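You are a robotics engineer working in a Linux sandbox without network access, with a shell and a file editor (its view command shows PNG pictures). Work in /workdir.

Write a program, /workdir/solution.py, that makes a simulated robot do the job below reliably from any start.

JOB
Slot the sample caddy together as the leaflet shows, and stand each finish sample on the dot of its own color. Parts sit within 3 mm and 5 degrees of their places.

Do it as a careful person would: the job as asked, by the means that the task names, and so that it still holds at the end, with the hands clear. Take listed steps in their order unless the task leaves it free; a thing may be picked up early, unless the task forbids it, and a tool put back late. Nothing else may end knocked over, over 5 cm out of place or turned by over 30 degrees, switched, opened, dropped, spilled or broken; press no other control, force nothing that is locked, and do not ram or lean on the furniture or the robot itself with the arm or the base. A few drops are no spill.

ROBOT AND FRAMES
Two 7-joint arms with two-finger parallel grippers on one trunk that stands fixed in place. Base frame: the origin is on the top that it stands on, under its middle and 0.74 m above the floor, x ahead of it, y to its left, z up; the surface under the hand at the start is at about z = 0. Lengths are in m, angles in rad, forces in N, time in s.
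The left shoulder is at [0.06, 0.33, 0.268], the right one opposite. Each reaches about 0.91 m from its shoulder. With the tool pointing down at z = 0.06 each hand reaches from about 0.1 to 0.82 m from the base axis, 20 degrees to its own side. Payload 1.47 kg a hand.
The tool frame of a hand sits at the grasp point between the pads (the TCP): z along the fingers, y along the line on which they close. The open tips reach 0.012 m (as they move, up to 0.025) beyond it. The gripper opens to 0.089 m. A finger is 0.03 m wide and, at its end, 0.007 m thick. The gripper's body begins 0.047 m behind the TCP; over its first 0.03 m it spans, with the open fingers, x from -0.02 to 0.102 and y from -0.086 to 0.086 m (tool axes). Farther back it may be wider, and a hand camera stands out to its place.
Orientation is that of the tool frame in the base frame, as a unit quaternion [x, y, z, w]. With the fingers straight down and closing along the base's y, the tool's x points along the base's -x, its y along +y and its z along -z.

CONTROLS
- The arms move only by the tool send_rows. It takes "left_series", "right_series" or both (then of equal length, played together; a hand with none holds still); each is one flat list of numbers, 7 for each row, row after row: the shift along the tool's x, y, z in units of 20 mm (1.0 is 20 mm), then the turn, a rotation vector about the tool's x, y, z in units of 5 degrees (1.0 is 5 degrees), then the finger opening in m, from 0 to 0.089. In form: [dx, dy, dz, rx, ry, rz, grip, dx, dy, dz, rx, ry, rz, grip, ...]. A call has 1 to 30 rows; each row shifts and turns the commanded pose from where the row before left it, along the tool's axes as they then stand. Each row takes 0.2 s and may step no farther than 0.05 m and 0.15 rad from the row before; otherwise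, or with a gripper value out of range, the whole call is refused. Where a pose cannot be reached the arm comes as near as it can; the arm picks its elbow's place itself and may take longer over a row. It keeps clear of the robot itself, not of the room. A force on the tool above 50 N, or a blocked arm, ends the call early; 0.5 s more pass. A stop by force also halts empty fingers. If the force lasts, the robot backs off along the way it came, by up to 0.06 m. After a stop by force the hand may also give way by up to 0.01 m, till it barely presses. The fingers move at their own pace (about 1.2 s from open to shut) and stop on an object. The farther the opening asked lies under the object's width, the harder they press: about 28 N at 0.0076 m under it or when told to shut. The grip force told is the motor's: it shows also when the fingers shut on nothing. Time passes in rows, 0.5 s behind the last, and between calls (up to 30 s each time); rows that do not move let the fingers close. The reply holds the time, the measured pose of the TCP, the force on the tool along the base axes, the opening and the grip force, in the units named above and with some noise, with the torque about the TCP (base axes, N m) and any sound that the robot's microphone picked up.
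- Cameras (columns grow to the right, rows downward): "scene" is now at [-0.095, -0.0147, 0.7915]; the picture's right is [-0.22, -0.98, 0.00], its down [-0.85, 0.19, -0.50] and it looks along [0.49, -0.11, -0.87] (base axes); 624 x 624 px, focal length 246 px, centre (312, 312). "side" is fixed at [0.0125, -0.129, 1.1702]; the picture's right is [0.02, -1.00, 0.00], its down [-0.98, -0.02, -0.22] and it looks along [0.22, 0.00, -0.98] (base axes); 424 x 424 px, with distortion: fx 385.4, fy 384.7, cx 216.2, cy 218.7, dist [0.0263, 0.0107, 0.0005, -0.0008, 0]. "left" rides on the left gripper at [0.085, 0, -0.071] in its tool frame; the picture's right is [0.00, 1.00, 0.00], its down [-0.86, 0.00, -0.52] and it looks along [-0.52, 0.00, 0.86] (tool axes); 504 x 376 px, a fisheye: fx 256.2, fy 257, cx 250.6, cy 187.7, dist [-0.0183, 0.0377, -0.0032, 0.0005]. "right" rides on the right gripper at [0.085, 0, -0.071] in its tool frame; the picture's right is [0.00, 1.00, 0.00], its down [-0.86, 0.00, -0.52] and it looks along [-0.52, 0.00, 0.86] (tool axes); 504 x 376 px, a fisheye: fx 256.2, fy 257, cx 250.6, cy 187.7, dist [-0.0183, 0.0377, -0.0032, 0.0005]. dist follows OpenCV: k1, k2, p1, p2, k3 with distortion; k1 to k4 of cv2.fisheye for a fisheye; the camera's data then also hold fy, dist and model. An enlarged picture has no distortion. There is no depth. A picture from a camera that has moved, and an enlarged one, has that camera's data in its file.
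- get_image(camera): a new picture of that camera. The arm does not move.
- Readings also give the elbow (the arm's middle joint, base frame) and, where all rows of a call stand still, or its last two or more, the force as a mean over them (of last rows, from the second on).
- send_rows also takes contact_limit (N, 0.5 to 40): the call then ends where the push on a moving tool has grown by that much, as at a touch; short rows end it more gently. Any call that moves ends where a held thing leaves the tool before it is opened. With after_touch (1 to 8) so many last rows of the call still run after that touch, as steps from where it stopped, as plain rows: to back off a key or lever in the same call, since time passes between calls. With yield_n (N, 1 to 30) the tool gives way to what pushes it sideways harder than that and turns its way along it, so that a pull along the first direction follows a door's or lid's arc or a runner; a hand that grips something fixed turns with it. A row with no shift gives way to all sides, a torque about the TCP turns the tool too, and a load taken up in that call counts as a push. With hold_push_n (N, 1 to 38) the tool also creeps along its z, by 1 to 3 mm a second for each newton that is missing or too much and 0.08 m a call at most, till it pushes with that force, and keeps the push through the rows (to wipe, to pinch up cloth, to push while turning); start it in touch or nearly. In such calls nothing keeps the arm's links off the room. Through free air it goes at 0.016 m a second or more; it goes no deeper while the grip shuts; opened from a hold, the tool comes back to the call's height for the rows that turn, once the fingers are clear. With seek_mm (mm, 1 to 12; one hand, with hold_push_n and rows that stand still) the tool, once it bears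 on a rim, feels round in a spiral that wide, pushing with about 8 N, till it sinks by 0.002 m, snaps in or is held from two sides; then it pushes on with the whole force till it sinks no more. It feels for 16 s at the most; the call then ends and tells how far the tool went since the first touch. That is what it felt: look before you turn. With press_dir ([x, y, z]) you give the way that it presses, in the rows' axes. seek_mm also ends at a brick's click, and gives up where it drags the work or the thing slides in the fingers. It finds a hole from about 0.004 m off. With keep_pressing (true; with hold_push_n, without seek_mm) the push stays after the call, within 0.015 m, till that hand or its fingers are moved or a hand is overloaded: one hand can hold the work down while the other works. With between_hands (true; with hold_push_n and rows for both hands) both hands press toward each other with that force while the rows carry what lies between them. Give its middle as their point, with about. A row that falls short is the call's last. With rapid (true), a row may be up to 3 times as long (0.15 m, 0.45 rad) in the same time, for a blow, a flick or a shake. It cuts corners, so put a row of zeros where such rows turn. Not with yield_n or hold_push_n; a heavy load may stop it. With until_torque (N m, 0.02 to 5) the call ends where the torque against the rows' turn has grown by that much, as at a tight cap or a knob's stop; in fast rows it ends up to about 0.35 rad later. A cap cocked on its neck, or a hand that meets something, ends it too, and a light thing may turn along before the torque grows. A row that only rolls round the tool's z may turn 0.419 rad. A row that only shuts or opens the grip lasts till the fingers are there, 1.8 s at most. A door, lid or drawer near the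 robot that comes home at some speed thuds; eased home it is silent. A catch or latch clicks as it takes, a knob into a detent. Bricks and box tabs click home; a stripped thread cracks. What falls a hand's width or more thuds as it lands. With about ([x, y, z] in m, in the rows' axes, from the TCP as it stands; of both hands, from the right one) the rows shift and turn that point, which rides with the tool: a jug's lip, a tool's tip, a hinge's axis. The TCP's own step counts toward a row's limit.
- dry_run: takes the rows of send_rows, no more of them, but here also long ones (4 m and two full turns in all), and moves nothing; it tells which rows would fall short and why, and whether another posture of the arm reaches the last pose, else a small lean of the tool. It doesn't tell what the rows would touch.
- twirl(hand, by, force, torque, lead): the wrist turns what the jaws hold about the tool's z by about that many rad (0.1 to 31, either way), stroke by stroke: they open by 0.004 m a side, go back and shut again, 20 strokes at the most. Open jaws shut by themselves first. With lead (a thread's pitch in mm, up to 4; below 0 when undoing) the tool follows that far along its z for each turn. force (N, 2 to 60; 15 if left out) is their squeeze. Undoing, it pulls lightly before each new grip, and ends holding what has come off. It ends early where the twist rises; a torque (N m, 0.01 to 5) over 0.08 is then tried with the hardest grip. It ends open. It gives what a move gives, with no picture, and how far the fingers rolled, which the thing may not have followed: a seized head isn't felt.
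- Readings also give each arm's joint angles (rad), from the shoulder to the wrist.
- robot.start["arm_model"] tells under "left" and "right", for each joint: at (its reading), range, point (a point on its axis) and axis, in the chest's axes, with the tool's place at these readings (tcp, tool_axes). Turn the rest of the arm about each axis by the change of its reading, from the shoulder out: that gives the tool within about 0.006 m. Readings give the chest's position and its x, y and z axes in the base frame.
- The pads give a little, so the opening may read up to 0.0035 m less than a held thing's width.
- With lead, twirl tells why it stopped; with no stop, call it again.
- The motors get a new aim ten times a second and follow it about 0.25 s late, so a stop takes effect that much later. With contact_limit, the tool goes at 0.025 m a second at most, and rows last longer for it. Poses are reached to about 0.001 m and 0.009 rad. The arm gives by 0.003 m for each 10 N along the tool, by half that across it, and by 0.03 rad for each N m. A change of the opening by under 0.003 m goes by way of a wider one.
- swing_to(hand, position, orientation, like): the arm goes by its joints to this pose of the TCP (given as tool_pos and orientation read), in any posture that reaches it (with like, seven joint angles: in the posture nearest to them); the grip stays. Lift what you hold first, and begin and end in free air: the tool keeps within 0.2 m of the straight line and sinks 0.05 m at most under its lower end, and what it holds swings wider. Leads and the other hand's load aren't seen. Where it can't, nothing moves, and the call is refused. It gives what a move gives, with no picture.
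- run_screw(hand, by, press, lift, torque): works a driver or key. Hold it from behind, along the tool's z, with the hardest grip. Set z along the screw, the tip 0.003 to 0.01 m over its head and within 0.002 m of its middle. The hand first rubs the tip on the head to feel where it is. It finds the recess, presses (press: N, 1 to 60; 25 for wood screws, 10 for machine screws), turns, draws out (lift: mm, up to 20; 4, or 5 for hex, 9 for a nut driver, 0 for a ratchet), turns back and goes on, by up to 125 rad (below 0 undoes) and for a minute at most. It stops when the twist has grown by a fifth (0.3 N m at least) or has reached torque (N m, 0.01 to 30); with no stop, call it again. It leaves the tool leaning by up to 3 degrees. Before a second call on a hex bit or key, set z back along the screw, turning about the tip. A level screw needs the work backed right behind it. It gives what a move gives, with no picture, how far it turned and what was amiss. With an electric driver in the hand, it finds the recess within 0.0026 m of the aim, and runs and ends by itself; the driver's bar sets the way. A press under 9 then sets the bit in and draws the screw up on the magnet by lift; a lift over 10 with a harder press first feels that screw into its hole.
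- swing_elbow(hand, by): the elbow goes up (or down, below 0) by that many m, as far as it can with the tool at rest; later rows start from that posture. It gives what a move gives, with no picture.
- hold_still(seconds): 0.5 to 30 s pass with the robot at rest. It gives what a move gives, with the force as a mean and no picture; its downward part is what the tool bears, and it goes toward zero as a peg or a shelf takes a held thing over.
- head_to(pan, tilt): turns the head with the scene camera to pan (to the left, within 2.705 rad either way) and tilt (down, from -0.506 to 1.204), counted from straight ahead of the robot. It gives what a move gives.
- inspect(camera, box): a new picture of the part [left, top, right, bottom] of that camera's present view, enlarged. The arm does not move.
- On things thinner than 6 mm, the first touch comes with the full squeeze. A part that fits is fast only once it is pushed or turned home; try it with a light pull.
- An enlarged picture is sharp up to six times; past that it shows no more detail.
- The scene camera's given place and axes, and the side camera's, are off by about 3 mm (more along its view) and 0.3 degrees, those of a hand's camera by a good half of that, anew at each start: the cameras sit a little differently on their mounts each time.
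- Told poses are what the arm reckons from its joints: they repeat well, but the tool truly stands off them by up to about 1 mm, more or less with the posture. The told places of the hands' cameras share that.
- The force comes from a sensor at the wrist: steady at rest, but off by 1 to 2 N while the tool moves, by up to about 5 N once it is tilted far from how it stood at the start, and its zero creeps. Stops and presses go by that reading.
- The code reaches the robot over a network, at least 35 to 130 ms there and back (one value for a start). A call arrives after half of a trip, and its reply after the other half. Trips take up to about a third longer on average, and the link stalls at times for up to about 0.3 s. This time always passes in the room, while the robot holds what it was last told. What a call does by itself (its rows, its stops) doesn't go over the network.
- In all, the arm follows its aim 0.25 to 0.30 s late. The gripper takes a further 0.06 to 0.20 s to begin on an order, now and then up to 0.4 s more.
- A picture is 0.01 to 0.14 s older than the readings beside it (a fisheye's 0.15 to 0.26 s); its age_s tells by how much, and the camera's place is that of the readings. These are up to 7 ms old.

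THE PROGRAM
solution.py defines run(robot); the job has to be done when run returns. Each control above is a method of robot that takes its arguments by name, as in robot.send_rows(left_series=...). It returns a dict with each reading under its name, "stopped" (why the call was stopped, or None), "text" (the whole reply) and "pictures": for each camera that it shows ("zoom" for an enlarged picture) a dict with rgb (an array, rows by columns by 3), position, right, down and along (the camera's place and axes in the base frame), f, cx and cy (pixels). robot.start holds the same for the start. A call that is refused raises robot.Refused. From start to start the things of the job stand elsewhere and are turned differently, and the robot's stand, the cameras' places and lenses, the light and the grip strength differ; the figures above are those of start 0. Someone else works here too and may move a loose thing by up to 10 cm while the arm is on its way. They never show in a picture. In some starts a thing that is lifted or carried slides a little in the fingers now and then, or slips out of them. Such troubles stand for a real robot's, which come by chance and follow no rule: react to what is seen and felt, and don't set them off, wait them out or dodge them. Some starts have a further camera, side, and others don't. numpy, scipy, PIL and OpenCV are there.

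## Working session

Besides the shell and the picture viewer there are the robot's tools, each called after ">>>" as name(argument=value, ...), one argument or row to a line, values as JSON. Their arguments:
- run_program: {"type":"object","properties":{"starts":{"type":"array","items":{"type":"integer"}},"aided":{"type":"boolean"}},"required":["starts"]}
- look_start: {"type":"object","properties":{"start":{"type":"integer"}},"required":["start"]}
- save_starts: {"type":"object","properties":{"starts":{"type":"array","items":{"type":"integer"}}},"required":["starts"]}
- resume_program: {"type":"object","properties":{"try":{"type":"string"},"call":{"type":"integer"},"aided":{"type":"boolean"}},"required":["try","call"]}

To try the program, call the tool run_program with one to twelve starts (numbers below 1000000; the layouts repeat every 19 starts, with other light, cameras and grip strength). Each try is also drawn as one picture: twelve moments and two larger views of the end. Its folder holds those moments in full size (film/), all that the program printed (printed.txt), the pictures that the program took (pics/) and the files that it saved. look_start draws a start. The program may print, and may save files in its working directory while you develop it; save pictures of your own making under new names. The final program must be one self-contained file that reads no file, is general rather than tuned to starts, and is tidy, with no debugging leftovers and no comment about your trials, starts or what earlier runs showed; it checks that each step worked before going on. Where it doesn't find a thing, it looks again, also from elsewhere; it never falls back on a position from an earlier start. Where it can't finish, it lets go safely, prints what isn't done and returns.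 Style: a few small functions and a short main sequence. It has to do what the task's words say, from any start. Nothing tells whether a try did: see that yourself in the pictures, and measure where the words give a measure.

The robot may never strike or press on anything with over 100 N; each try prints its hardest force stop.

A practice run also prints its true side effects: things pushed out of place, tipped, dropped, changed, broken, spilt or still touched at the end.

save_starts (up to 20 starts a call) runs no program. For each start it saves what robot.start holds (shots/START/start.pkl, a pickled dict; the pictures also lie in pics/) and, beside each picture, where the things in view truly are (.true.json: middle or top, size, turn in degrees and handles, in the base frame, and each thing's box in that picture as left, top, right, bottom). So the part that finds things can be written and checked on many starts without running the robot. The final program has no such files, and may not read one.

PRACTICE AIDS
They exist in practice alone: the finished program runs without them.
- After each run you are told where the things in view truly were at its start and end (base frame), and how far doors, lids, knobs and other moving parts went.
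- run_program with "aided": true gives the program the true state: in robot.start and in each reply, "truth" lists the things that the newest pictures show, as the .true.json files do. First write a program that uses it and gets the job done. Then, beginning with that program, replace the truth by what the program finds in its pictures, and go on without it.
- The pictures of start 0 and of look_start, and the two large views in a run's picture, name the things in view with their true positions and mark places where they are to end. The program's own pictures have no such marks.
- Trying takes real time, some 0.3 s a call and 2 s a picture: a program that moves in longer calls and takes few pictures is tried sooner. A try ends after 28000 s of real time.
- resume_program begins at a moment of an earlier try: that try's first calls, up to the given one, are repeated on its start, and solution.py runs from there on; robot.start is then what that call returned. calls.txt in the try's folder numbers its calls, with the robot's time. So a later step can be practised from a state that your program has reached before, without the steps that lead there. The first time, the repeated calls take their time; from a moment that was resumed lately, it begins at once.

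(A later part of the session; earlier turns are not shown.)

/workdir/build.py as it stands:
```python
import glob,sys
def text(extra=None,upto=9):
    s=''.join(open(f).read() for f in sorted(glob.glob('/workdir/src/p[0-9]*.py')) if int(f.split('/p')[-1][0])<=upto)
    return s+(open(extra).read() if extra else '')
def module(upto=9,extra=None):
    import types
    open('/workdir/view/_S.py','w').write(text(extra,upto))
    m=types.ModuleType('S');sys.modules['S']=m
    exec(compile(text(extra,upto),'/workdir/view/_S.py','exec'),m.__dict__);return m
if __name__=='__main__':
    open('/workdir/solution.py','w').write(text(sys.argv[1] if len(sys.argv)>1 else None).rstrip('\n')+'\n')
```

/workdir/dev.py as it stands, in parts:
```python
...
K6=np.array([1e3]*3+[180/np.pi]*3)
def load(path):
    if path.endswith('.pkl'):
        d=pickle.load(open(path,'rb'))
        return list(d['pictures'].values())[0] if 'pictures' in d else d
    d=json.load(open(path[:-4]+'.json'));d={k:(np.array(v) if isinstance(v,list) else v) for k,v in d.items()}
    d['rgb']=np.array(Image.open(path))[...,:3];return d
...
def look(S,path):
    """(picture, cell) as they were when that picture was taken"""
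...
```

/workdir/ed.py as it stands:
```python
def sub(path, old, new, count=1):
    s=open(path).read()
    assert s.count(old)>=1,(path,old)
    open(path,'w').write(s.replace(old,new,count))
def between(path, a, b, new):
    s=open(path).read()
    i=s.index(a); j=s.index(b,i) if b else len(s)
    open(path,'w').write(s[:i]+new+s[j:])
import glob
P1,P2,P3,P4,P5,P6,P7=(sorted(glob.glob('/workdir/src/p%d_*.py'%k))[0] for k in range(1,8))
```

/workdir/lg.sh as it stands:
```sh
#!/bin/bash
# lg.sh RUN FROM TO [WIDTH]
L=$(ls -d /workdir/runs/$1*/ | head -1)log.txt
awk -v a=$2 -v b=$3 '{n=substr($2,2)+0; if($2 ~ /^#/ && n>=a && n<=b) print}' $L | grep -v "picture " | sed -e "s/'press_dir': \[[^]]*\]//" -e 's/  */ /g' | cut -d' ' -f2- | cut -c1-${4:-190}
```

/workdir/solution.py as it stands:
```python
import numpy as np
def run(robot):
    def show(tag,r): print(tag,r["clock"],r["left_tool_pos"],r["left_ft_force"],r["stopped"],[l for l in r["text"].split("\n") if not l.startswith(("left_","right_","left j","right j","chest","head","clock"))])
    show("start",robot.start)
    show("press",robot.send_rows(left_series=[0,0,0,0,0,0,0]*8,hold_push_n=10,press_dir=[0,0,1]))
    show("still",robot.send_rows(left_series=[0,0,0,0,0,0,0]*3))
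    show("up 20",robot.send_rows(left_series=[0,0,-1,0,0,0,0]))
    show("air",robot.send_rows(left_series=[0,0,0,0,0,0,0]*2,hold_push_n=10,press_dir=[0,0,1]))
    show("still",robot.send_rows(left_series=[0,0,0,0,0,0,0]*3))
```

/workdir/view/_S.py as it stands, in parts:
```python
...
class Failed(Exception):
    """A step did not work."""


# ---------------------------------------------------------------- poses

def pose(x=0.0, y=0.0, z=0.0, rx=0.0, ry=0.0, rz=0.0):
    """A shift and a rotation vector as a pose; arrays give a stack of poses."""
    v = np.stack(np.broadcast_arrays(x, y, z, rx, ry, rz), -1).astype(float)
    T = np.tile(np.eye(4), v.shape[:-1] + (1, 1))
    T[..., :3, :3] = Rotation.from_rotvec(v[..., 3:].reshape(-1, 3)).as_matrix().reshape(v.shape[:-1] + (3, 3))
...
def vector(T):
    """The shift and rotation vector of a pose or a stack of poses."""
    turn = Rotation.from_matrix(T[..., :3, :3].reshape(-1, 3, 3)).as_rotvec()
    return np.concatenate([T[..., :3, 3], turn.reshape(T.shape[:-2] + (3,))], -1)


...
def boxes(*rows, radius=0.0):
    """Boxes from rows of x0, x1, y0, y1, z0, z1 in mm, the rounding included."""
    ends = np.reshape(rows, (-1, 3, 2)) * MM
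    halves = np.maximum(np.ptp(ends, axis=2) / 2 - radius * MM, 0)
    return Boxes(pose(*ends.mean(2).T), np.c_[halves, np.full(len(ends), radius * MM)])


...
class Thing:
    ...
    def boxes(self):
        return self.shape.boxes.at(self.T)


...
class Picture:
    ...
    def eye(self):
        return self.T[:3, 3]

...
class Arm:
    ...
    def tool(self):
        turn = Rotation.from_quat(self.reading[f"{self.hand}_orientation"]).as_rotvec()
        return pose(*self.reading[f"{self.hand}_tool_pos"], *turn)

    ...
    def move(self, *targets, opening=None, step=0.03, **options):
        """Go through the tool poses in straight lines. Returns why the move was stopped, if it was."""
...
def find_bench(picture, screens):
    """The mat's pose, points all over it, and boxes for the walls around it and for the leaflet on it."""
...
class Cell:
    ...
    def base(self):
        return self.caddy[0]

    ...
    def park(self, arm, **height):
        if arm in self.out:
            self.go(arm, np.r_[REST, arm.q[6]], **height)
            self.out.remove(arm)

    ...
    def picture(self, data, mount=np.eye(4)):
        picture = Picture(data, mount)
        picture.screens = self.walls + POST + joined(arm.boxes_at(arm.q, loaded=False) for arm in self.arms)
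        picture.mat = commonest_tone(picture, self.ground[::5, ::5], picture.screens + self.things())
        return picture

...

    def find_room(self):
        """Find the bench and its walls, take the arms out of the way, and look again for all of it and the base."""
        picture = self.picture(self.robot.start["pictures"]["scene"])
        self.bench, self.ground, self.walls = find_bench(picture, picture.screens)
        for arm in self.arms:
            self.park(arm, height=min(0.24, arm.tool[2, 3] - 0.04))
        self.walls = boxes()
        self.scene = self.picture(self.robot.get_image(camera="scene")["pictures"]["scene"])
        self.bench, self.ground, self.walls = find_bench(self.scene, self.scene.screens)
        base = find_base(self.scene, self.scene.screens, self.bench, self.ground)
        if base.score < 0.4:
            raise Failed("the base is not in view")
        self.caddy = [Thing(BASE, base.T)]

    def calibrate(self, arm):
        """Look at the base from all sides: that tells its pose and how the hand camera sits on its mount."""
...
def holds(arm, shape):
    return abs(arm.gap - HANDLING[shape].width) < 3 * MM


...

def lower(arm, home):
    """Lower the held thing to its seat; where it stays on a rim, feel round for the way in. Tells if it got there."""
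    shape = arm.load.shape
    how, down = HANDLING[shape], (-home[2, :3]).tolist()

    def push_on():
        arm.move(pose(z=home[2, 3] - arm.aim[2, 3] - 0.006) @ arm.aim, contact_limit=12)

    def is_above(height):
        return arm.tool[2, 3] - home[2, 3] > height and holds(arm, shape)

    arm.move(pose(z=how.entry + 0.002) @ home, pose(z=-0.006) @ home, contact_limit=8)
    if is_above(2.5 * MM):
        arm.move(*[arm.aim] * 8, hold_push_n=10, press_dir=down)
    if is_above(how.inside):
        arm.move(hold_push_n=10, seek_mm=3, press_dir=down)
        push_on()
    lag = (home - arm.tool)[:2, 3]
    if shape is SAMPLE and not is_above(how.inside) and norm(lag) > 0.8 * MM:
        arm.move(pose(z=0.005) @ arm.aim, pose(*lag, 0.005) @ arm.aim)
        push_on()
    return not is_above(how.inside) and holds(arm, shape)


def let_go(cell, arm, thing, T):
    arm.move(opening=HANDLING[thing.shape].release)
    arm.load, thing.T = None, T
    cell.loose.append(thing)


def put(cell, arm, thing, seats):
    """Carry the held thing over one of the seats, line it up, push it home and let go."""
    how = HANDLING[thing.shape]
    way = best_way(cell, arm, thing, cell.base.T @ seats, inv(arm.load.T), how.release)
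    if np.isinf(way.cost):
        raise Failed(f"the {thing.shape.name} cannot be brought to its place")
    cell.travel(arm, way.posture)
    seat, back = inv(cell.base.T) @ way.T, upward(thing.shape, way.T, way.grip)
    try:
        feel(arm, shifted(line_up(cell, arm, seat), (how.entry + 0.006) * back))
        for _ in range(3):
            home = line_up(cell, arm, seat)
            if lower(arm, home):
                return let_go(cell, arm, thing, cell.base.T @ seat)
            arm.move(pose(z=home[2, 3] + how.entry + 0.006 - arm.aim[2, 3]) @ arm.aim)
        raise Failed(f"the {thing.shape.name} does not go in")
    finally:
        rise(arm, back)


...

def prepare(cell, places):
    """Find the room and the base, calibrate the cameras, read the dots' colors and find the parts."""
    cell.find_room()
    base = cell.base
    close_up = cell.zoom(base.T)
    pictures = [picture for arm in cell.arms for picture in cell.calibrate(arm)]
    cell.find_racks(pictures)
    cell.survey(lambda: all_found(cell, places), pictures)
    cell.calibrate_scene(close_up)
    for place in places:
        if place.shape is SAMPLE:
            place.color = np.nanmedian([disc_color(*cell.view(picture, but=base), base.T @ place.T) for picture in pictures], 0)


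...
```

```bash
cd /workdir && grep -h -B1 -A2 "seek_mm" runs/019*/log.txt | sed -e "s/'press_dir': \[[^]]*\]//" -e 's/  */ /g' | cut -c1-260 | head -80
```

```text
32 #82 send_rows left 152.5 [349.8 81.6 73.6] F [-0.9, 1.2, 1.1] gap 0.0061 27.3 {'contact_limit': 12} stopped in row 1 (left hand): touch 
32 #83 send_rows left 155.0 [349.1 81.9 65.4] F [0.1, 0.2, 0.2] gap 0.0061 27.2 {'hold_push_n': 10, 'seek_mm': 3, } stopped in row 1 (left hand): it sank and bears again, or is held from two sides; the commanded pose is now the measured one the left tool went 
32 #84 send_rows left 156.2 [349. 81.8 65.3] F [-0.8, 0.6, 0.3] gap 0.0061 27.3 {'contact_limit': 12} stopped in row 1 (left hand): touch 
32 #84 lower True off [-0.6 0.38 -0.36]
--
37 #116 send_rows left 202.3 [356.5 145.9 73.5] F [-0.7, -0.9, 0.5] gap 0.006 27.8 {'contact_limit': 12} stopped in row 1 (left hand): touch 
37 #117 send_rows left 206.1 [356.2 146.2 65. ] F [-0.6, -0.7, 0.5] gap 0.006 27.9 {'hold_push_n': 10, 'seek_mm': 3, } stopped in row 1 (left hand): it sank and bears again, or is held from two sides; the commanded pose is now the measured one the left tool we
37 #118 send_rows left 207.2 [356.3 146.1 65. ] F [-0.1, -0.8, 0.1] gap 0.006 27.6 {'contact_limit': 12} stopped in row 1 (left hand): touch 
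37 #118 lower True off [ 0.27 0.1 -0.72]
--
36 #136 send_rows left 224.5 [364.5 109.2 73.4] F [-0.9, 0.3, 0.6] gap 0.0059 27.1 {'contact_limit': 12} stopped in row 1 (left hand): touch 
36 #137 send_rows left 228.4 [363.9 108.8 64.5] F [0.0, 0.0, 0.2] gap 0.0059 27.6 {'hold_push_n': 10, 'seek_mm': 3, } stopped in row 1 (left hand): it sank and bears again, or is held from two sides; the commanded pose is now the measured one the left tool wen
36 #138 send_rows left 229.5 [363.9 108.7 64.5] F [-0.6, -0.1, 0.2] gap 0.0059 27.3 {'contact_limit': 12} stopped in row 1 (left hand): touch 
36 #138 lower False off [-1.59 -0.48 4.32]
--
37 #144 send_rows left 235.2 [365. 109.1 73.5] F [-2.4, 0.4, 1.6] gap 0.0059 27.6 {'contact_limit': 12} stopped in row 1 (left hand): touch 
37 #145 send_rows left 239.2 [363.1 109.8 64.7] F [0.1, -0.9, 0.9] gap 0.0059 27.9 {'hold_push_n': 10, 'seek_mm': 3, } stopped in row 1 (left hand): it sank and bears again, or is held from two sides; the commanded pose is now the measured one the left tool we
37 #146 send_rows left 240.3 [363.1 109.8 64.7] F [-0.3, 0.0, 1.2] gap 0.0059 27.5 {'contact_limit': 12} stopped in row 1 (left hand): touch 
37 #146 lower False off [-2.81 0.54 4.56]
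--
39 #152 send_rows left 246.1 [364.5 109.2 73. ] F [-0.8, -0.2, 1.3] gap 0.0059 27.6 {'contact_limit': 12} stopped in row 1 (left hand): touch 
39 #153 send_rows left 249.8 [363.7 109.4 64.6] F [-0.5, -0.7, 1.1] gap 0.0059 27.4 {'hold_push_n': 10, 'seek_mm': 3, } stopped in row 1 (left hand): it sank and bears again, or is held from two sides; the commanded pose is now the measured one the left tool w
39 #154 send_rows left 250.9 [363.6 109.2 64.6] F [-0.3, -0.4, 1.3] gap 0.0059 27.8 {'contact_limit': 12} stopped in row 1 (left hand): touch 
39 #154 lower False off [-1.83 -0.22 4.39]
--
40 #166 send_rows left 267.1 [365.4 109.5 73.9] F [-0.6, -0.3, 1.6] gap 0.0059 27.6 {'contact_limit': 12} stopped in row 1 (left hand): touch 
40 #167 send_rows left 271.4 [362.8 109.4 64.5] F [0.3, -1.2, 1.5] gap 0.0059 27.5 {'hold_push_n': 10, 'seek_mm': 3, } stopped in row 1 (left hand): it sank and bears again, or is held from two sides; the commanded pose is now the measured one the left tool we
40 #168 send_rows left 272.5 [362.6 109.5 64.4] F [0.3, -0.8, 1.2] gap 0.0059 27.5 {'contact_limit': 12} stopped in row 1 (left hand): touch 
40 #168 lower False off [-3.05 0.06 4.32]
--
41 #174 send_rows left 277.0 [364.8 109. 73.4] F [-1.4, -0.4, 1.5] gap 0.0059 27.3 {'contact_limit': 12} stopped in row 1 (left hand): touch 
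41 #175 send_rows left 280.5 [362.6 109.7 64.2] F [-0.3, -0.3, 1.4] gap 0.0059 27.8 {'hold_push_n': 10, 'seek_mm': 3, } stopped in row 1 (left hand): it sank and bears again, or is held from two sides; the commanded pose is now the measured one the left tool w
41 #176 send_rows left 281.6 [362.5 109.7 64.2] F [-0.4, -0.3, 1.4] gap 0.0059 27.7 {'contact_limit': 12} stopped in row 1 (left hand): touch 
41 #176 lower False off [-3.03 0.36 4.1 ]
--
41 #182 send_rows left 286.1 [364.5 109.3 73.4] F [-1.0, -0.3, 0.8] gap 0.0059 27.6 {'contact_limit': 12} stopped in row 1 (left hand): touch 
41 #183 send_rows left 289.2 [363.3 109.8 64. ] F [0.1, -0.9, 1.2] gap 0.0059 26.9 {'hold_push_n': 10, 'seek_mm': 3, } stopped in row 1 (left hand): it sank and bears again, or is held from two sides; the commanded pose is now the measured one the left tool we
41 #184 send_rows left 290.3 [363.1 109.7 63.9] F [-1.1, 0.0, 1.8] gap 0.0059 27.4 {'contact_limit': 12} stopped in row 1 (left hand): touch 
41 #184 lower False off [-2.07 0.06 3.77]
--
42 #196 send_rows left 305.3 [365.4 109.9 74. ] F [-0.1, -0.5, 1.2] gap 0.0059 27.8 {'contact_limit': 12} stopped in row 1 (left hand): touch 
42 #197 send_rows left 310.9 [362.6 110.1 64. ] F [-0.1, -1.1, 1.5] gap 0.0059 27.3 {'hold_push_n': 10, 'seek_mm': 3, } stopped in row 1 (left hand): it sank and bears again, or is held from two sides; the commanded pose is now the measured one the left tool w
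42 #198 send_rows left 312.0 [362.3 110.1 64. ] F [-0.9, -0.8, 1.9] gap 0.0059 28.2 {'contact_limit': 12} stopped in row 1 (left hand): touch 
42 #198 lower False off [-3.05 0.32 3.67]
--
42 #204 send_rows left 316.5 [364.4 109.6 73.1] F [-0.8, -0.4, 1.0] gap 0.0059 27.7 {'contact_limit': 12} stopped in row 1 (left hand): touch 
42 #205 send_rows left 319.8 [362. 110. 64.1] F [-0.1, -0.1, 1.1] gap 0.0059 26.9 {'hold_push_n': 10, 'seek_mm': 3, } stopped in row 1 (left hand): it sank and bears again, or is held from two sides; the commanded pose is now the measured one the left tool wen
42 #206 send_rows left 320.9 [362.1 109.9 64.1] F [-0.3, -0.3, 1.5] gap 0.0059 27.3 {'contact_limit': 12} stopped in row 1 (left hand): touch 
42 #206 lower False off [-2.81 0.2 3.9 ]
--
42 #212 send_rows left 325.4 [364.4 109.2 73.3] F [-0.8, -0.4, 1.1] gap 0.0059 27.4 {'contact_limit': 12} stopped in row 1 (left hand): touch 
42 #213 send_rows left 328.4 [363.1 110. 64. ] F [-0.6, -0.8, 1.2] gap 0.0059 27.5 {'hold_push_n': 10, 'seek_mm': 3, } stopped in row 1 (left hand): it sank and bears again, or is held from two sides; the commanded pose is now the measured one the left tool we
42 #214 send_rows left 329.5 [363.2 109.9 63.9] F [-1.0, 0.1, 2.1] gap 0.0059 27.2 {'contact_limit': 12} stopped in row 1 (left hand): touch 
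42 #214 lower False off [-1.61 0.17 3.59]
--
46 #242 send_rows left 380.7 [363.7 108.8 74. ] F [-0.3, -0.1, 1.1] gap 0.0059 27.2 {'contact_limit': 12} stopped in row 1 (left hand): touch 
46 #243 send_rows left 387.2 [363.6 110.4 64.3] F [-0.2, -0.9, 2.1] gap 0.0059 27.2 {'hold_push_n': 10, 'seek_mm': 3, } stopped in row 1 (left hand): it sank and bears again, or is held from two sides; the commanded pose is now the measured one the left tool w
46 #244 send_rows left 388.4 [363.4 110.3 64.3] F [-0.7, -0.4, 2.1] gap 0.0059 27.2 {'contact_limit': 12} stopped in row 1 (left hand): touch 
46 #244 lower True off [-0.39 1. 2.29]
--
67 #397 send_rows right 624.5 [304.6 117.6 107.9] F [-0.4, 0.3, 0.6] gap 0.0229 28.3 {'contact_limit': 12} stopped in row 1 (right hand): touch 
67 #398 send_rows right 629.5 [303.5 115.3 96.5] F [-0.6, 0.1, 1.8] gap 0.0229 28.2 {'hold_push_n': 10, 'seek_mm': 3, } stopped in row 1 (right hand): it sank and bears again, or is held from two sides; the commanded pose is now the measured one the right tool
67 #399 send_rows right 630.4 [303.6 116.2 96. ] F [-1.3, -1.0, 6.0] gap 0.0229 27.9 {'contact_limit': 12} 
67 #399 lower True off [-1.04 -0.73 -3.6 ]
--
57 #280 send_rows left 443.9 [309.5 214.8 106.5] F [0.1, 0.1, -0.3] gap 0.0227 28.0 {'contact_limit': 12} stopped in row 1 (left hand): touch 
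57 #281 send_rows left 446.4 [308.8 215.2 95.8] F [0.1, -0.3, 1.4] gap 0.0227 28.1 {'hold_push_n': 10, 'seek_mm': 3, } stopped in row 1 (left hand): it sank and bears again, or is held from two sides; the commanded pose is now the measured one the left tool we
57 #282 send_rows left 447.2 [309.2 214.9 95.7] F [-3.7, 1.5, 10.2] gap 0.0227 27.5 {'contact_limit': 12} 
57 #282 lower True off [ 0.45 0.11 -1.71]
--
29 #110 send_rows left 177.5 [405.9 196.5 75.1] F [0.2, -1.0, -0.2] gap 0.006 23.6 {'contact_limit': 12} stopped in row 1 (left hand): touch 
29 #111 send_rows left 192.2 [396.9 196.5 63.4] F [3.2, -2.3, 7.8] gap 0.006 23.2 {'hold_push_n': 10, 'seek_mm': 3, } the left tool went since the first touch: [-0.009, 0.0008, -0.002]
29 #112 send_rows left 193.3 [396.6 196.7 63.4] F [-0.1, -0.4, 0.9] gap 0.006 23.4 {'contact_limit': 12} stopped in row 1 (left hand): touch 
29 #112 lower True off [-9.23 1.03 -2.06]
--
38 #137 send_rows left 242.0 [413.2 259.5 73.3] F [-0.9, -0.3, 0.9] gap 0.0061 22.9 {'contact_limit': 12} stopped in row 1 (left hand): touch 
38 #138 send_rows left 245.6 [412.8 259.6 64.8] F [-0.6, -0.7, 0.5] gap 0.0061 23.3 {'hold_push_n': 10, 'seek_mm': 3, } stopped in row 1 (left hand): it sank and bears again, or is held from two sides; the commanded pose is now the measured one the left tool w
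38 #139 send_rows left 246.7 [412.9 259.6 64.8] F [-0.1, -0.6, 0.6] gap 0.0061 23.7 {'contact_limit': 12} stopped in row 1 (left hand): touch 
38 #139 lower True off [-0.34 0.79 -1.03]
--
```

```bash
cd /workdir && python3 - <<'E'
from ed import *
s=open(P3).read()
s+='''
    def press(self, rows, **options):
        """Press straight down with a steady force for some rows, then ease off."""
        if not self.move(*[self.aim] * rows, hold_push_n=10, press_dir=(-self.aim[2, :3]).tolist(), **options):
            self.aim = pose(z=-0.004) @ self.tool
            self.move(pose(z=0.004) @ self.aim)
'''
open(P3,'w').write(s)
between(P6,'def lower(arm, home):','def let_go','''def lower(arm, home):
    """Lower the held thing to its seat; where it stays on a rim, feel round for the way in. Tells if it got there."""
    shape, how = arm.load.shape, HANDLING[arm.load.shape]

    def is_above(height):
        return arm.tool[2, 3] - home[2, 3] > height and holds(arm, shape)

    arm.move(pose(z=how.entry + 0.002) @ home, pose(z=-0.006) @ home, contact_limit=8)
    if is_above(2.5 * MM):
        arm.press(15)
    if is_above(how.inside):
        arm.press(1, seek_mm=3)
    lag = (home - arm.tool)[:2, 3]
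    if shape is SAMPLE and not is_above(how.inside) and norm(lag) > 0.8 * MM:
        arm.move(pose(z=0.005) @ arm.aim, pose(*lag, 0.005) @ arm.aim)
        arm.move(pose(z=-0.011) @ arm.aim, contact_limit=8)
    return not is_above(how.inside) and holds(arm, shape)


''')
sub(P6,'''            arm.move(pose(z=home[2, 3] + how.entry + 0.006 - arm.aim[2, 3]) @ arm.aim)
''','''            arm.move(pose(z=home[2, 3] + how.entry + 0.006 - arm.aim[2, 3]) @ arm.aim)
            arm.aim = arm.tool
''')
E
ls runs/019_start63/look* runs/019_start65/look* | head -30; ./lg.sh 019_start63 0 40 220; ./lg.sh 019_start65 0 40 220
```

```text
runs/019_start63/look_0000.pkl
runs/019_start63/look_0004.pkl
runs/019_start63/look_0005.pkl
runs/019_start63/look_0008.pkl
runs/019_start63/look_0011.pkl
runs/019_start63/look_0014.pkl
runs/019_start63/look_0017.pkl
runs/019_start65/look_0000.pkl
runs/019_start65/look_0003.pkl
runs/019_start65/look_0004.pkl
runs/019_start65/look_0007.pkl
runs/019_start65/look_0010.pkl
runs/019_start65/look_0013.pkl
runs/019_start65/look_0016.pkl
runs/019_start65/look_0021.pkl
runs/019_start65/look_0024.pkl
runs/019_start65/look_0027.pkl
runs/019_start65/look_0030.pkl
#1 swing_to left 3.0 [565. 352. 609.7] F [0.2, 0.2, -0.1] gap 0.0888 0.1 
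#2 swing_to left 5.3 [605.5 140.5 780.6] F [0.0, 0.1, 0.1] gap 0.0888 0.1 
#3 swing_to right 7.7 [ 605.9 -140.3 780.5] F [-0.5, 0.7, 1.0] gap 0.0888 0.0 
#4 locate base [395.5 162.8 20. -0. 0. -5.47] share 0.92 shown 1.00 close 0.83 moved [ 6.59 6.75 -0. -0. 0. 0.19]
#6 swing_to left 11.6 [395.3 162.6 259.7] F [-0.1, 0.0, 0.0] gap 0.0888 0.1 
#9 swing_to left 15.6 [395.2 162.7 259.7] F [0.1, 0.0, -0.1] gap 0.0888 0.0 
#12 swing_to left 19.5 [395.5 162.7 259.7] F [-0.2, 0.0, 0.0] gap 0.0888 0.1 
#15 swing_to left 23.5 [395.5 162.4 260.2] F [0.2, 0.1, 0.1] gap 0.0888 0.2 
#17 locate base [404.53 161.77 20. 0. 0. -6.07] share 1.00 shown 0.98 close 0.94 moved [ 9.08 -0.17 -0. 0. 0. -0.6 ]
#17 refine calibrate base [404.55 160.15 20. 0. 0. -6.06] share 0.64 shown 0.99 close 0.60 moved [ 0.19 -1.61 -0. 0. -0. 0.01]
#17 calibrate FAILED the left hand camera does not see the base
#17 prepare FAILED the left hand camera does not see the base
#18 swing_to left 27.6 [605.9 140. 780.8] F [0.2, 0.0, 0.1] gap 0.0888 0.1 
#1 swing_to left 4.0 [606.1 139.9 780.8] F [-0.8, 0.0, -1.0] gap 0.0889 0.0 
#2 swing_to right 6.6 [ 605.8 -140.6 780.9] F [0.1, 0.1, 0.2] gap 0.0889 0.1 
#3 locate base [351.36 216.07 20. 0. -0. -5.69] share 0.86 shown 1.00 close 0.83 moved [ 1.95 -0.04 -0. 0. -0. 2.92]
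#5 swing_to left 10.8 [351.1 216.4 259.9] F [-0.2, -0.1, 0.2] gap 0.0889 0.1 
#8 swing_to left 14.8 [351.5 215.8 259.7] F [-0.1, -0.1, 0.2] gap 0.0889 0.1 
#11 swing_to left 18.9 [351.2 215.7 260.2] F [-0.1, -0.2, 0.0] gap 0.0889 0.1 
#14 swing_to left 22.9 [351.1 215.8 260. ] F [-0.1, -0.1, 0.2] gap 0.0889 0.1 
#16 locate base [351.45 214.17 20. -0. -0. -5.89] share 1.00 shown 0.97 close 0.72 moved [ 0.27 -1.88 0. -0. -0. -0.19]
#16 refine calibrate base [352.2 213.8 20. -0. -0. -5.84] share 1.00 shown 0.98 close 0.97 moved [ 0.79 -0.29 0. 0. 0. 0.05]
#16 calibrate left base [352.2 213.8 20. -0. -0. -5.84] mount [ 0.64 -0.2 2.87 0.03 -0.03 -0.03]
#17 swing_to left 27.2 [606.1 139.9 780.5] F [-0.9, 0.0, -1.1] gap 0.0889 0.1 
#18 swing_to right 29.4 [478.5 188.7 293.5] F [-0.2, -0.2, 0.0] gap 0.0889 0.0 
#19 swing_to right 30.6 [351.4 214. 260.3] F [0.1, 0.3, 0.1] gap 0.0889 0.0 
#22 swing_to right 34.7 [352.6 213.6 260.3] F [0.1, -0.1, -0.1] gap 0.0889 0.0 
#25 swing_to right 38.8 [352.6 213.7 260.1] F [0.1, 0.1, 0.0] gap 0.0889 0.1 
#28 swing_to right 42.8 [352.1 213.8 259.9] F [0.1, 0.1, -0.2] gap 0.0889 0.0 
#30 locate base [350.92 218.36 20. -0. 0. -5.93] share 1.00 shown 1.00 close 0.87 moved [-1.74 4.41 -0. -0. 0. -0.1 ]
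#30 refine calibrate base [349.39 218.55 20. -0. -0. -5.89] share 0.55 shown 0.99 close 0.53 moved [-1.55 0.02 -0. 0. -0. 0.04]
#30 calibrate FAILED the right hand camera does not see the base
#30 prepare FAILED the right hand camera does not see the base
#31 swing_to right 46.8 [ 605.8 -141. 780.5] F [0.0, 0.1, 0.1] gap 0.0889 0.0 
```

```bash
cd /workdir && cat > t_cal.py <<'E'
import build,sys,glob,re
from dev import *
S=build.module()
for run in sys.argv[1:]:
    d=glob.glob(f'runs/{run}*/')[0];log=open(d+'log.txt').read()
    files=sorted(glob.glob(d+'look_*.pkl'))
    fish=[f for f in files[:12] if pickle.load(open(f,'rb'))['data'].get('model')=='fisheye'][:8]
    out=run
    T=None
    for k,hand in enumerate(('left','right')):
        fs=fish[4*k:4*k+4]
        if len(fs)<4: continue
        ps=[look(S,f) for f in fs];c=ps[0][1]
        if T is not None: c.base.T=T
        class A:
            pass
        a=A();a.hand=hand;a.mount=np.eye(4);a.q=np.ones(7);a.gap=0.08
        a.postures_for=lambda *x:(np.zeros((1,7)),np.zeros(1));a.hand_boxes=lambda *x:None
        c.room=lambda a:None;c.travel=lambda *x:None;it=iter(ps);c.look=lambda a:next(it)[0]
        old=S.refine
        def spy(*x):
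            f=old(*x);spy.f=f;return f
        S.refine=spy
        try: c.calibrate(a);T=c.base.T
        except S.Failed as e: out+=' FAILED'
        S.refine=old
        out+=f' | {hand} base {(S.vector(c.base.T)*K6)[[0,1,5]]} mount {S.vector(a.mount)*K6} share {spy.f.share:.2f} close {spy.f.closeness:.2f}'
    print(out,flush=True)
E
python3 t_cal.py 019_start6{0,1,2,3,4,5,6,7,8,9} 019_start7{0,1}; grep -h "^[0-9]* #[0-9]* calibrate [lr]" runs/019_start6[0-2]/log.txt
```

```text
019_start60 | left base [352.69 114.31  -5.85] mount [ 0.9  -0.65 -3.31  0.04  0.04  0.03] share 1.00 close 0.97 | right base [351.97 112.7   -6.27] mount [ 1.02  0.87 -1.4   0.01  0.14  0.09] share 1.00 close 0.96
019_start61 | left base [352.91 113.84  -5.96] mount [ 2.34  1.31  0.89 -0.09 -0.02 -0.01] share 1.00 close 0.97 | right base [353.08 114.18  -5.94] mount [ 0.67  1.6  -1.02 -0.11 -0.06 -0.04] share 1.00 close 0.98
019_start62 | left base [353.12  13.78  -6.17] mount [0.92 1.19 0.63 0.16 0.03 0.03] share 1.00 close 0.97 | right base [353.21  15.74  -6.18] mount [-0.28  1.37 -2.08  0.04  0.04  0.01] share 1.00 close 0.96
019_start63 | left base [401.84 163.56  -6.06] mount [-1.47 -1.64 -2.32  0.04 -0.09 -0.06] share 1.00 close 0.97
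019_start64 | left base [353.5  113.42  -5.96] mount [ 0.7  -1.38 -2.11 -0.15  0.04  0.03] share 1.00 close 0.97 | right base [352.92 114.48  -5.89] mount [ 0.69  0.86 -1.56 -0.09 -0.02 -0.02] share 1.00 close 0.97
019_start65 | left base [352.2  213.8   -5.84] mount [ 0.69 -0.15  2.88  0.03 -0.04 -0.03] share 1.00 close 0.97 | right base [352.58 214.9   -5.92] mount [-2.16  0.61 -1.54 -0.03 -0.21 -0.14] share 1.00 close 0.96
019_start66 | left base [402.56 164.18  -5.92] mount [ 0.5  -0.79  3.24 -0.12 -0.02 -0.01] share 1.00 close 0.97 | right base [401.97 164.23  -6.07] mount [ 0.48 -0.16 -3.89  0.02 -0.06 -0.03] share 1.00 close 0.98
019_start67 | left base [352.92  13.71  -5.93] mount [-0.77  0.43  1.46  0.11 -0.07 -0.04] share 1.00 close 0.96 | right base [352.13  14.51  -5.87] mount [ 0.13 -0.05 -3.86  0.04 -0.    0.01] share 1.00 close 0.97
019_start68 | left base [402.52 162.67  -5.73] mount [ 0.08  0.85  0.39 -0.07 -0.08 -0.06] share 1.00 close 0.97 | right base [401.61 163.34  -5.83] mount [ 2.88  0.37 -2.28  0.03  0.04  0.02] share 1.00 close 0.98
019_start69 | left base [353.45  13.7   -5.85] mount [-1.08  0.98  3.89 -0.05 -0.02 -0.02] share 1.00 close 0.96 | right base [353.06  13.24  -5.97] mount [ 0.17  1.43  0.62 -0.04 -0.02 -0.01] share 1.00 close 0.97
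019_start70 | left base [351.97 -86.5   -5.91] mount [-0.37 -0.63 -4.55  0.09  0.04  0.02] share 1.00 close 0.97 | right base [351.44 -86.05  -5.98] mount [ 0.03  0.44 -2.07 -0.07 -0.02 -0.02] share 1.00 close 0.97
019_start71 | left base [ 302.11 -136.63   -6.13] mount [ 1.89 -1.36  2.41 -0.02  0.07  0.05] share 1.00 close 0.97 | right base [ 301.46 -136.12   -5.96] mount [-0.7   0.98 -0.22  0.05 -0.03 -0.01] share 1.00 close 0.95
4 #18 calibrate left base [352.69 114.31  20.     0.    -0.    -5.83] mount [ 0.8  -0.5  -3.28  0.06  0.06  0.03]
6 #31 calibrate right base [351.97 112.7   20.     0.     0.    -6.25] mount [ 0.82  0.83 -1.4   0.01  0.18  0.09]
5 #17 calibrate left base [352.91 113.84  20.     0.     0.    -5.94] mount [ 2.1   1.13  0.85 -0.12  0.03 -0.01]
7 #30 calibrate right base [353.08 114.18  20.     0.     0.    -5.94] mount [ 0.63  1.48 -1.05 -0.13 -0.05 -0.04]
5 #17 calibrate left base [353.12  13.78  20.     0.    -0.    -6.16] mount [0.8  1.15 0.62 0.15 0.05 0.02]
6 #32 calibrate right base [353.21  15.74  20.     0.     0.    -6.18] mount [-0.28  1.36 -2.09  0.04  0.04  0.01]
```

```bash
cd /workdir && grep -n "FAILED" runs/018_start57/log.txt | head -8 | cut -c1-200; ls runs/018_start57; ls runs/018_start57/film; grep -c . runs/018_start57/calls.txt
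```

```text
366:169 #268 survey FAILED not all parts are found
calls.txt
film
film.png
log.txt
look_0000.pkl
look_0004.pkl
look_0005.pkl
look_0008.pkl
look_0011.pkl
look_0014.pkl
look_0017.pkl
look_0021.pkl
look_0024.pkl
look_0027.pkl
look_0030.pkl
look_0033.pkl
look_0037.pkl
look_0041.pkl
look_0047.pkl
look_0051.pkl
look_0057.pkl
look_0058.pkl
look_0061.pkl
look_0062.pkl
look_0067.pkl
look_0068.pkl
look_0072.pkl
look_0076.pkl
look_0082.pkl
look_0083.pkl
look_0086.pkl
look_0087.pkl
look_0093.pkl
look_0094.pkl
look_0098.pkl
look_0102.pkl
look_0108.pkl
look_0109.pkl
look_0112.pkl
look_0113.pkl
look_0118.pkl
look_0119.pkl
look_0123.pkl
look_0127.pkl
look_0133.pkl
look_0134.pkl
look_0137.pkl
look_0138.pkl
look_0144.pkl
look_0145.pkl
look_0149.pkl
look_0153.pkl
look_0159.pkl
look_0163.pkl
look_0166.pkl
look_0169.pkl
look_0172.pkl
look_0176.pkl
look_0180.pkl
look_0184.pkl
look_0189.pkl
look_0192.pkl
look_0195.pkl
look_0198.pkl
look_0201.pkl
look_0206.pkl
look_0209.pkl
look_0212.pkl
look_0218.pkl
look_0223.pkl
look_0226.pkl
look_0231.pkl
look_0234.pkl
look_0239.pkl
look_0243.pkl
look_0247.pkl
look_0251.pkl
look_0255.pkl
look_0258.pkl
look_0262.pkl
look_0265.pkl
look_0268.pkl
pics
printed.txt
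solution.py
state_00_41.pkl
state_01_68.pkl
state_02_94.pkl
state_03_119.pkl
state_04_145.pkl
00_0s.png
01_21s.png
02_42s.png
03_100s.png
04_121s.png
05_158s.png
06_187s.png
07_232s.png
08_277s.png
09_343s.png
10_404s.png
11_499s.png
270
```

```bash
cd /workdir && grep -l "left the" runs/*/log.txt; grep -h "leaves the tool\|left the tool\|thud\|heard\|sound" runs/*/log.txt | sed 's/  */ /g' | cut -c1-260 | head -30
```

```text
runs/018_start57/log.txt
55 #156 send_rows right 273.0 [ 396. -333. 204.6] F [-0.1, 0.4, 0.8] gap 0.0 22.5 stopped in row 6 (right hand): the held thing left the tool; the commanded pose is now the measured one 
```

```bash
cd /workdir && ./lg.sh 018_start57 145 160 220; sed -n 150,160p runs/018_start57/calls.txt | cut -c1-200
```

```text
#145 refine track caddy [ 352.8 -136.51 20.06 -0.04 0.08 -6.07] share 0.90 shown 0.94 close 0.78 moved [ 0.23 0.26 0.06 -0.04 0.08 0.02]
#145 refine track short divider [363.19 -40.78 19.94 0.2 0.11 -5.85] share 0.98 shown 0.65 close 0.83 moved [ 0.22 0.3 -0.04 0.24 0.03 0.22]
#145 is_seated True
#145 ===== 4 long side
#145 plan long side at [ 333.37 -324.73 6. -5.95] arm right grip [-64. 0. 47. 0. 0. 0.] q [-0.05 -0.44 0.04 2.5 0.02 1.09 0.08] cost 8 None
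#146 swing_to right 256.4 [ 396.9 -331.2 217.3] F [0.1, 0.0, 0.0] gap 0.0127 0.0 
#147 send_rows right 257.7 [ 407.3 -231.7 217. ] F [0.2, -0.4, 0.1] gap 0.0239 0.1 
#149 refine track long side [ 332.52 -326.18 6.02 -0.13 0.03 174.09] share 0.94 shown 0.70 close 0.87 moved [0.7 1.54 0.02 0.01 0.09 0.05]
#150 send_rows right 260.6 [ 396.4 -331.4 216.5] F [-0.1, -0.1, 0.2] gap 0.0239 0.1 
#151 send_rows right 265.9 [ 395.9 -332.8 98.4] F [0.3, 0.1, 0.6] gap 0.0239 0.0 {'contact_limit': 6} 
#153 refine track long side [ 332.51 -326.23 6.1 -0.11 0.19 174.06] share 0.85 shown 0.84 close 0.78 moved [ 0. 0.05 0.08 0.11 -0.01 -0.03]
#153 locate long side [ 332.51 -326.23 6.1 -0.11 0.19 174.06] share 0.85 shown 0.84 close 0.78 moved [ 0. 0.05 0.08 0.11 -0.01 -0.03]
#154 send_rows right 269.7 [ 396.1 -332.8 53.7] F [0.3, -0.1, 0.2] gap 0.0239 0.1 {'contact_limit': 6} 
#155 send_rows right 271.1 [ 395.9 -332.7 53.3] F [0.0, -0.1, -0.1] gap 0.0059 27.6 
#156 send_rows right 273.0 [ 396. -333. 204.6] F [-0.1, 0.4, 0.8] gap 0.0 22.5 stopped in row 6 (right hand): the held thing left the tool; the commanded pose is now the measured one 
#157 swing_to right 276.6 [407.9 180. 258.6] F [0.4, -0.3, 0.0] gap 0.0 22.9 
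#160 swing_to right 281.4 [ 563.1 -544.3 282.3] F [-0.1, 0.1, 0.2] gap 0.0 22.0 
150 260.6 s send_rows
151 265.9 s send_rows
152 266.9 s hold_still
153 267.0 s get_image
154 269.7 s send_rows
155 271.1 s send_rows
156 273.0 s send_rows
157 276.6 s swing_to
158 277.6 s hold_still
159 277.7 s get_image
160 281.4 s swing_to
```

View /workdir/runs/018_start57/film/11_499s.png

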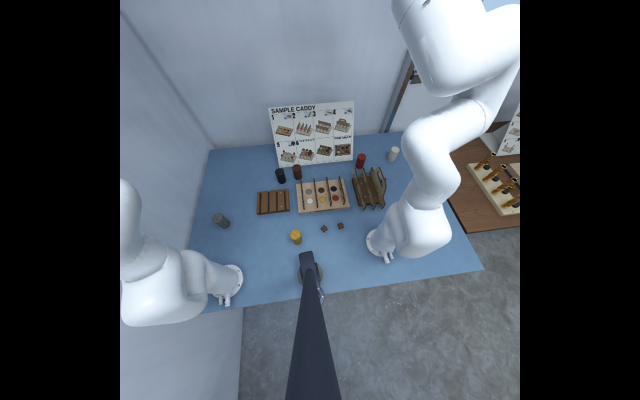

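```bash
cd /workdir && python3 - <<'E'
from ed import *
between(P5,'    def find_room(self):','        base = find_base','''    def find_room(self):
        """Find the bench and its walls, take the arms out of the way, and look again for all of it and the base."""
        self.caddy, self.racks, self.loose = [], {}, []
        for _ in range(2):
            self.walls = boxes()
            self.scene = self.picture(self.robot.get_image(camera="scene")["pictures"]["scene"])
            self.bench, self.ground, self.walls = find_bench(self.scene, self.scene.screens)
            for arm in self.arms:
                self.park(arm, height=min(0.24, arm.tool[2, 3] - 0.04))
''')
sub(P1,'''    """A step did not work."""
''','''    """A step did not work."""


def retry(times, step, *arguments):
    for _ in range(times - 1):
        with suppress(Failed):
            return step(*arguments)
    return step(*arguments)
''')
sub(P7,'''        prepare(cell, places)
        while''','''        retry(3, prepare, cell, places)
        while''')
E
python3 build.py log.py && python3 -c "import ast;ast.parse(open('solution.py').read())"
```

```text
(no output)
```

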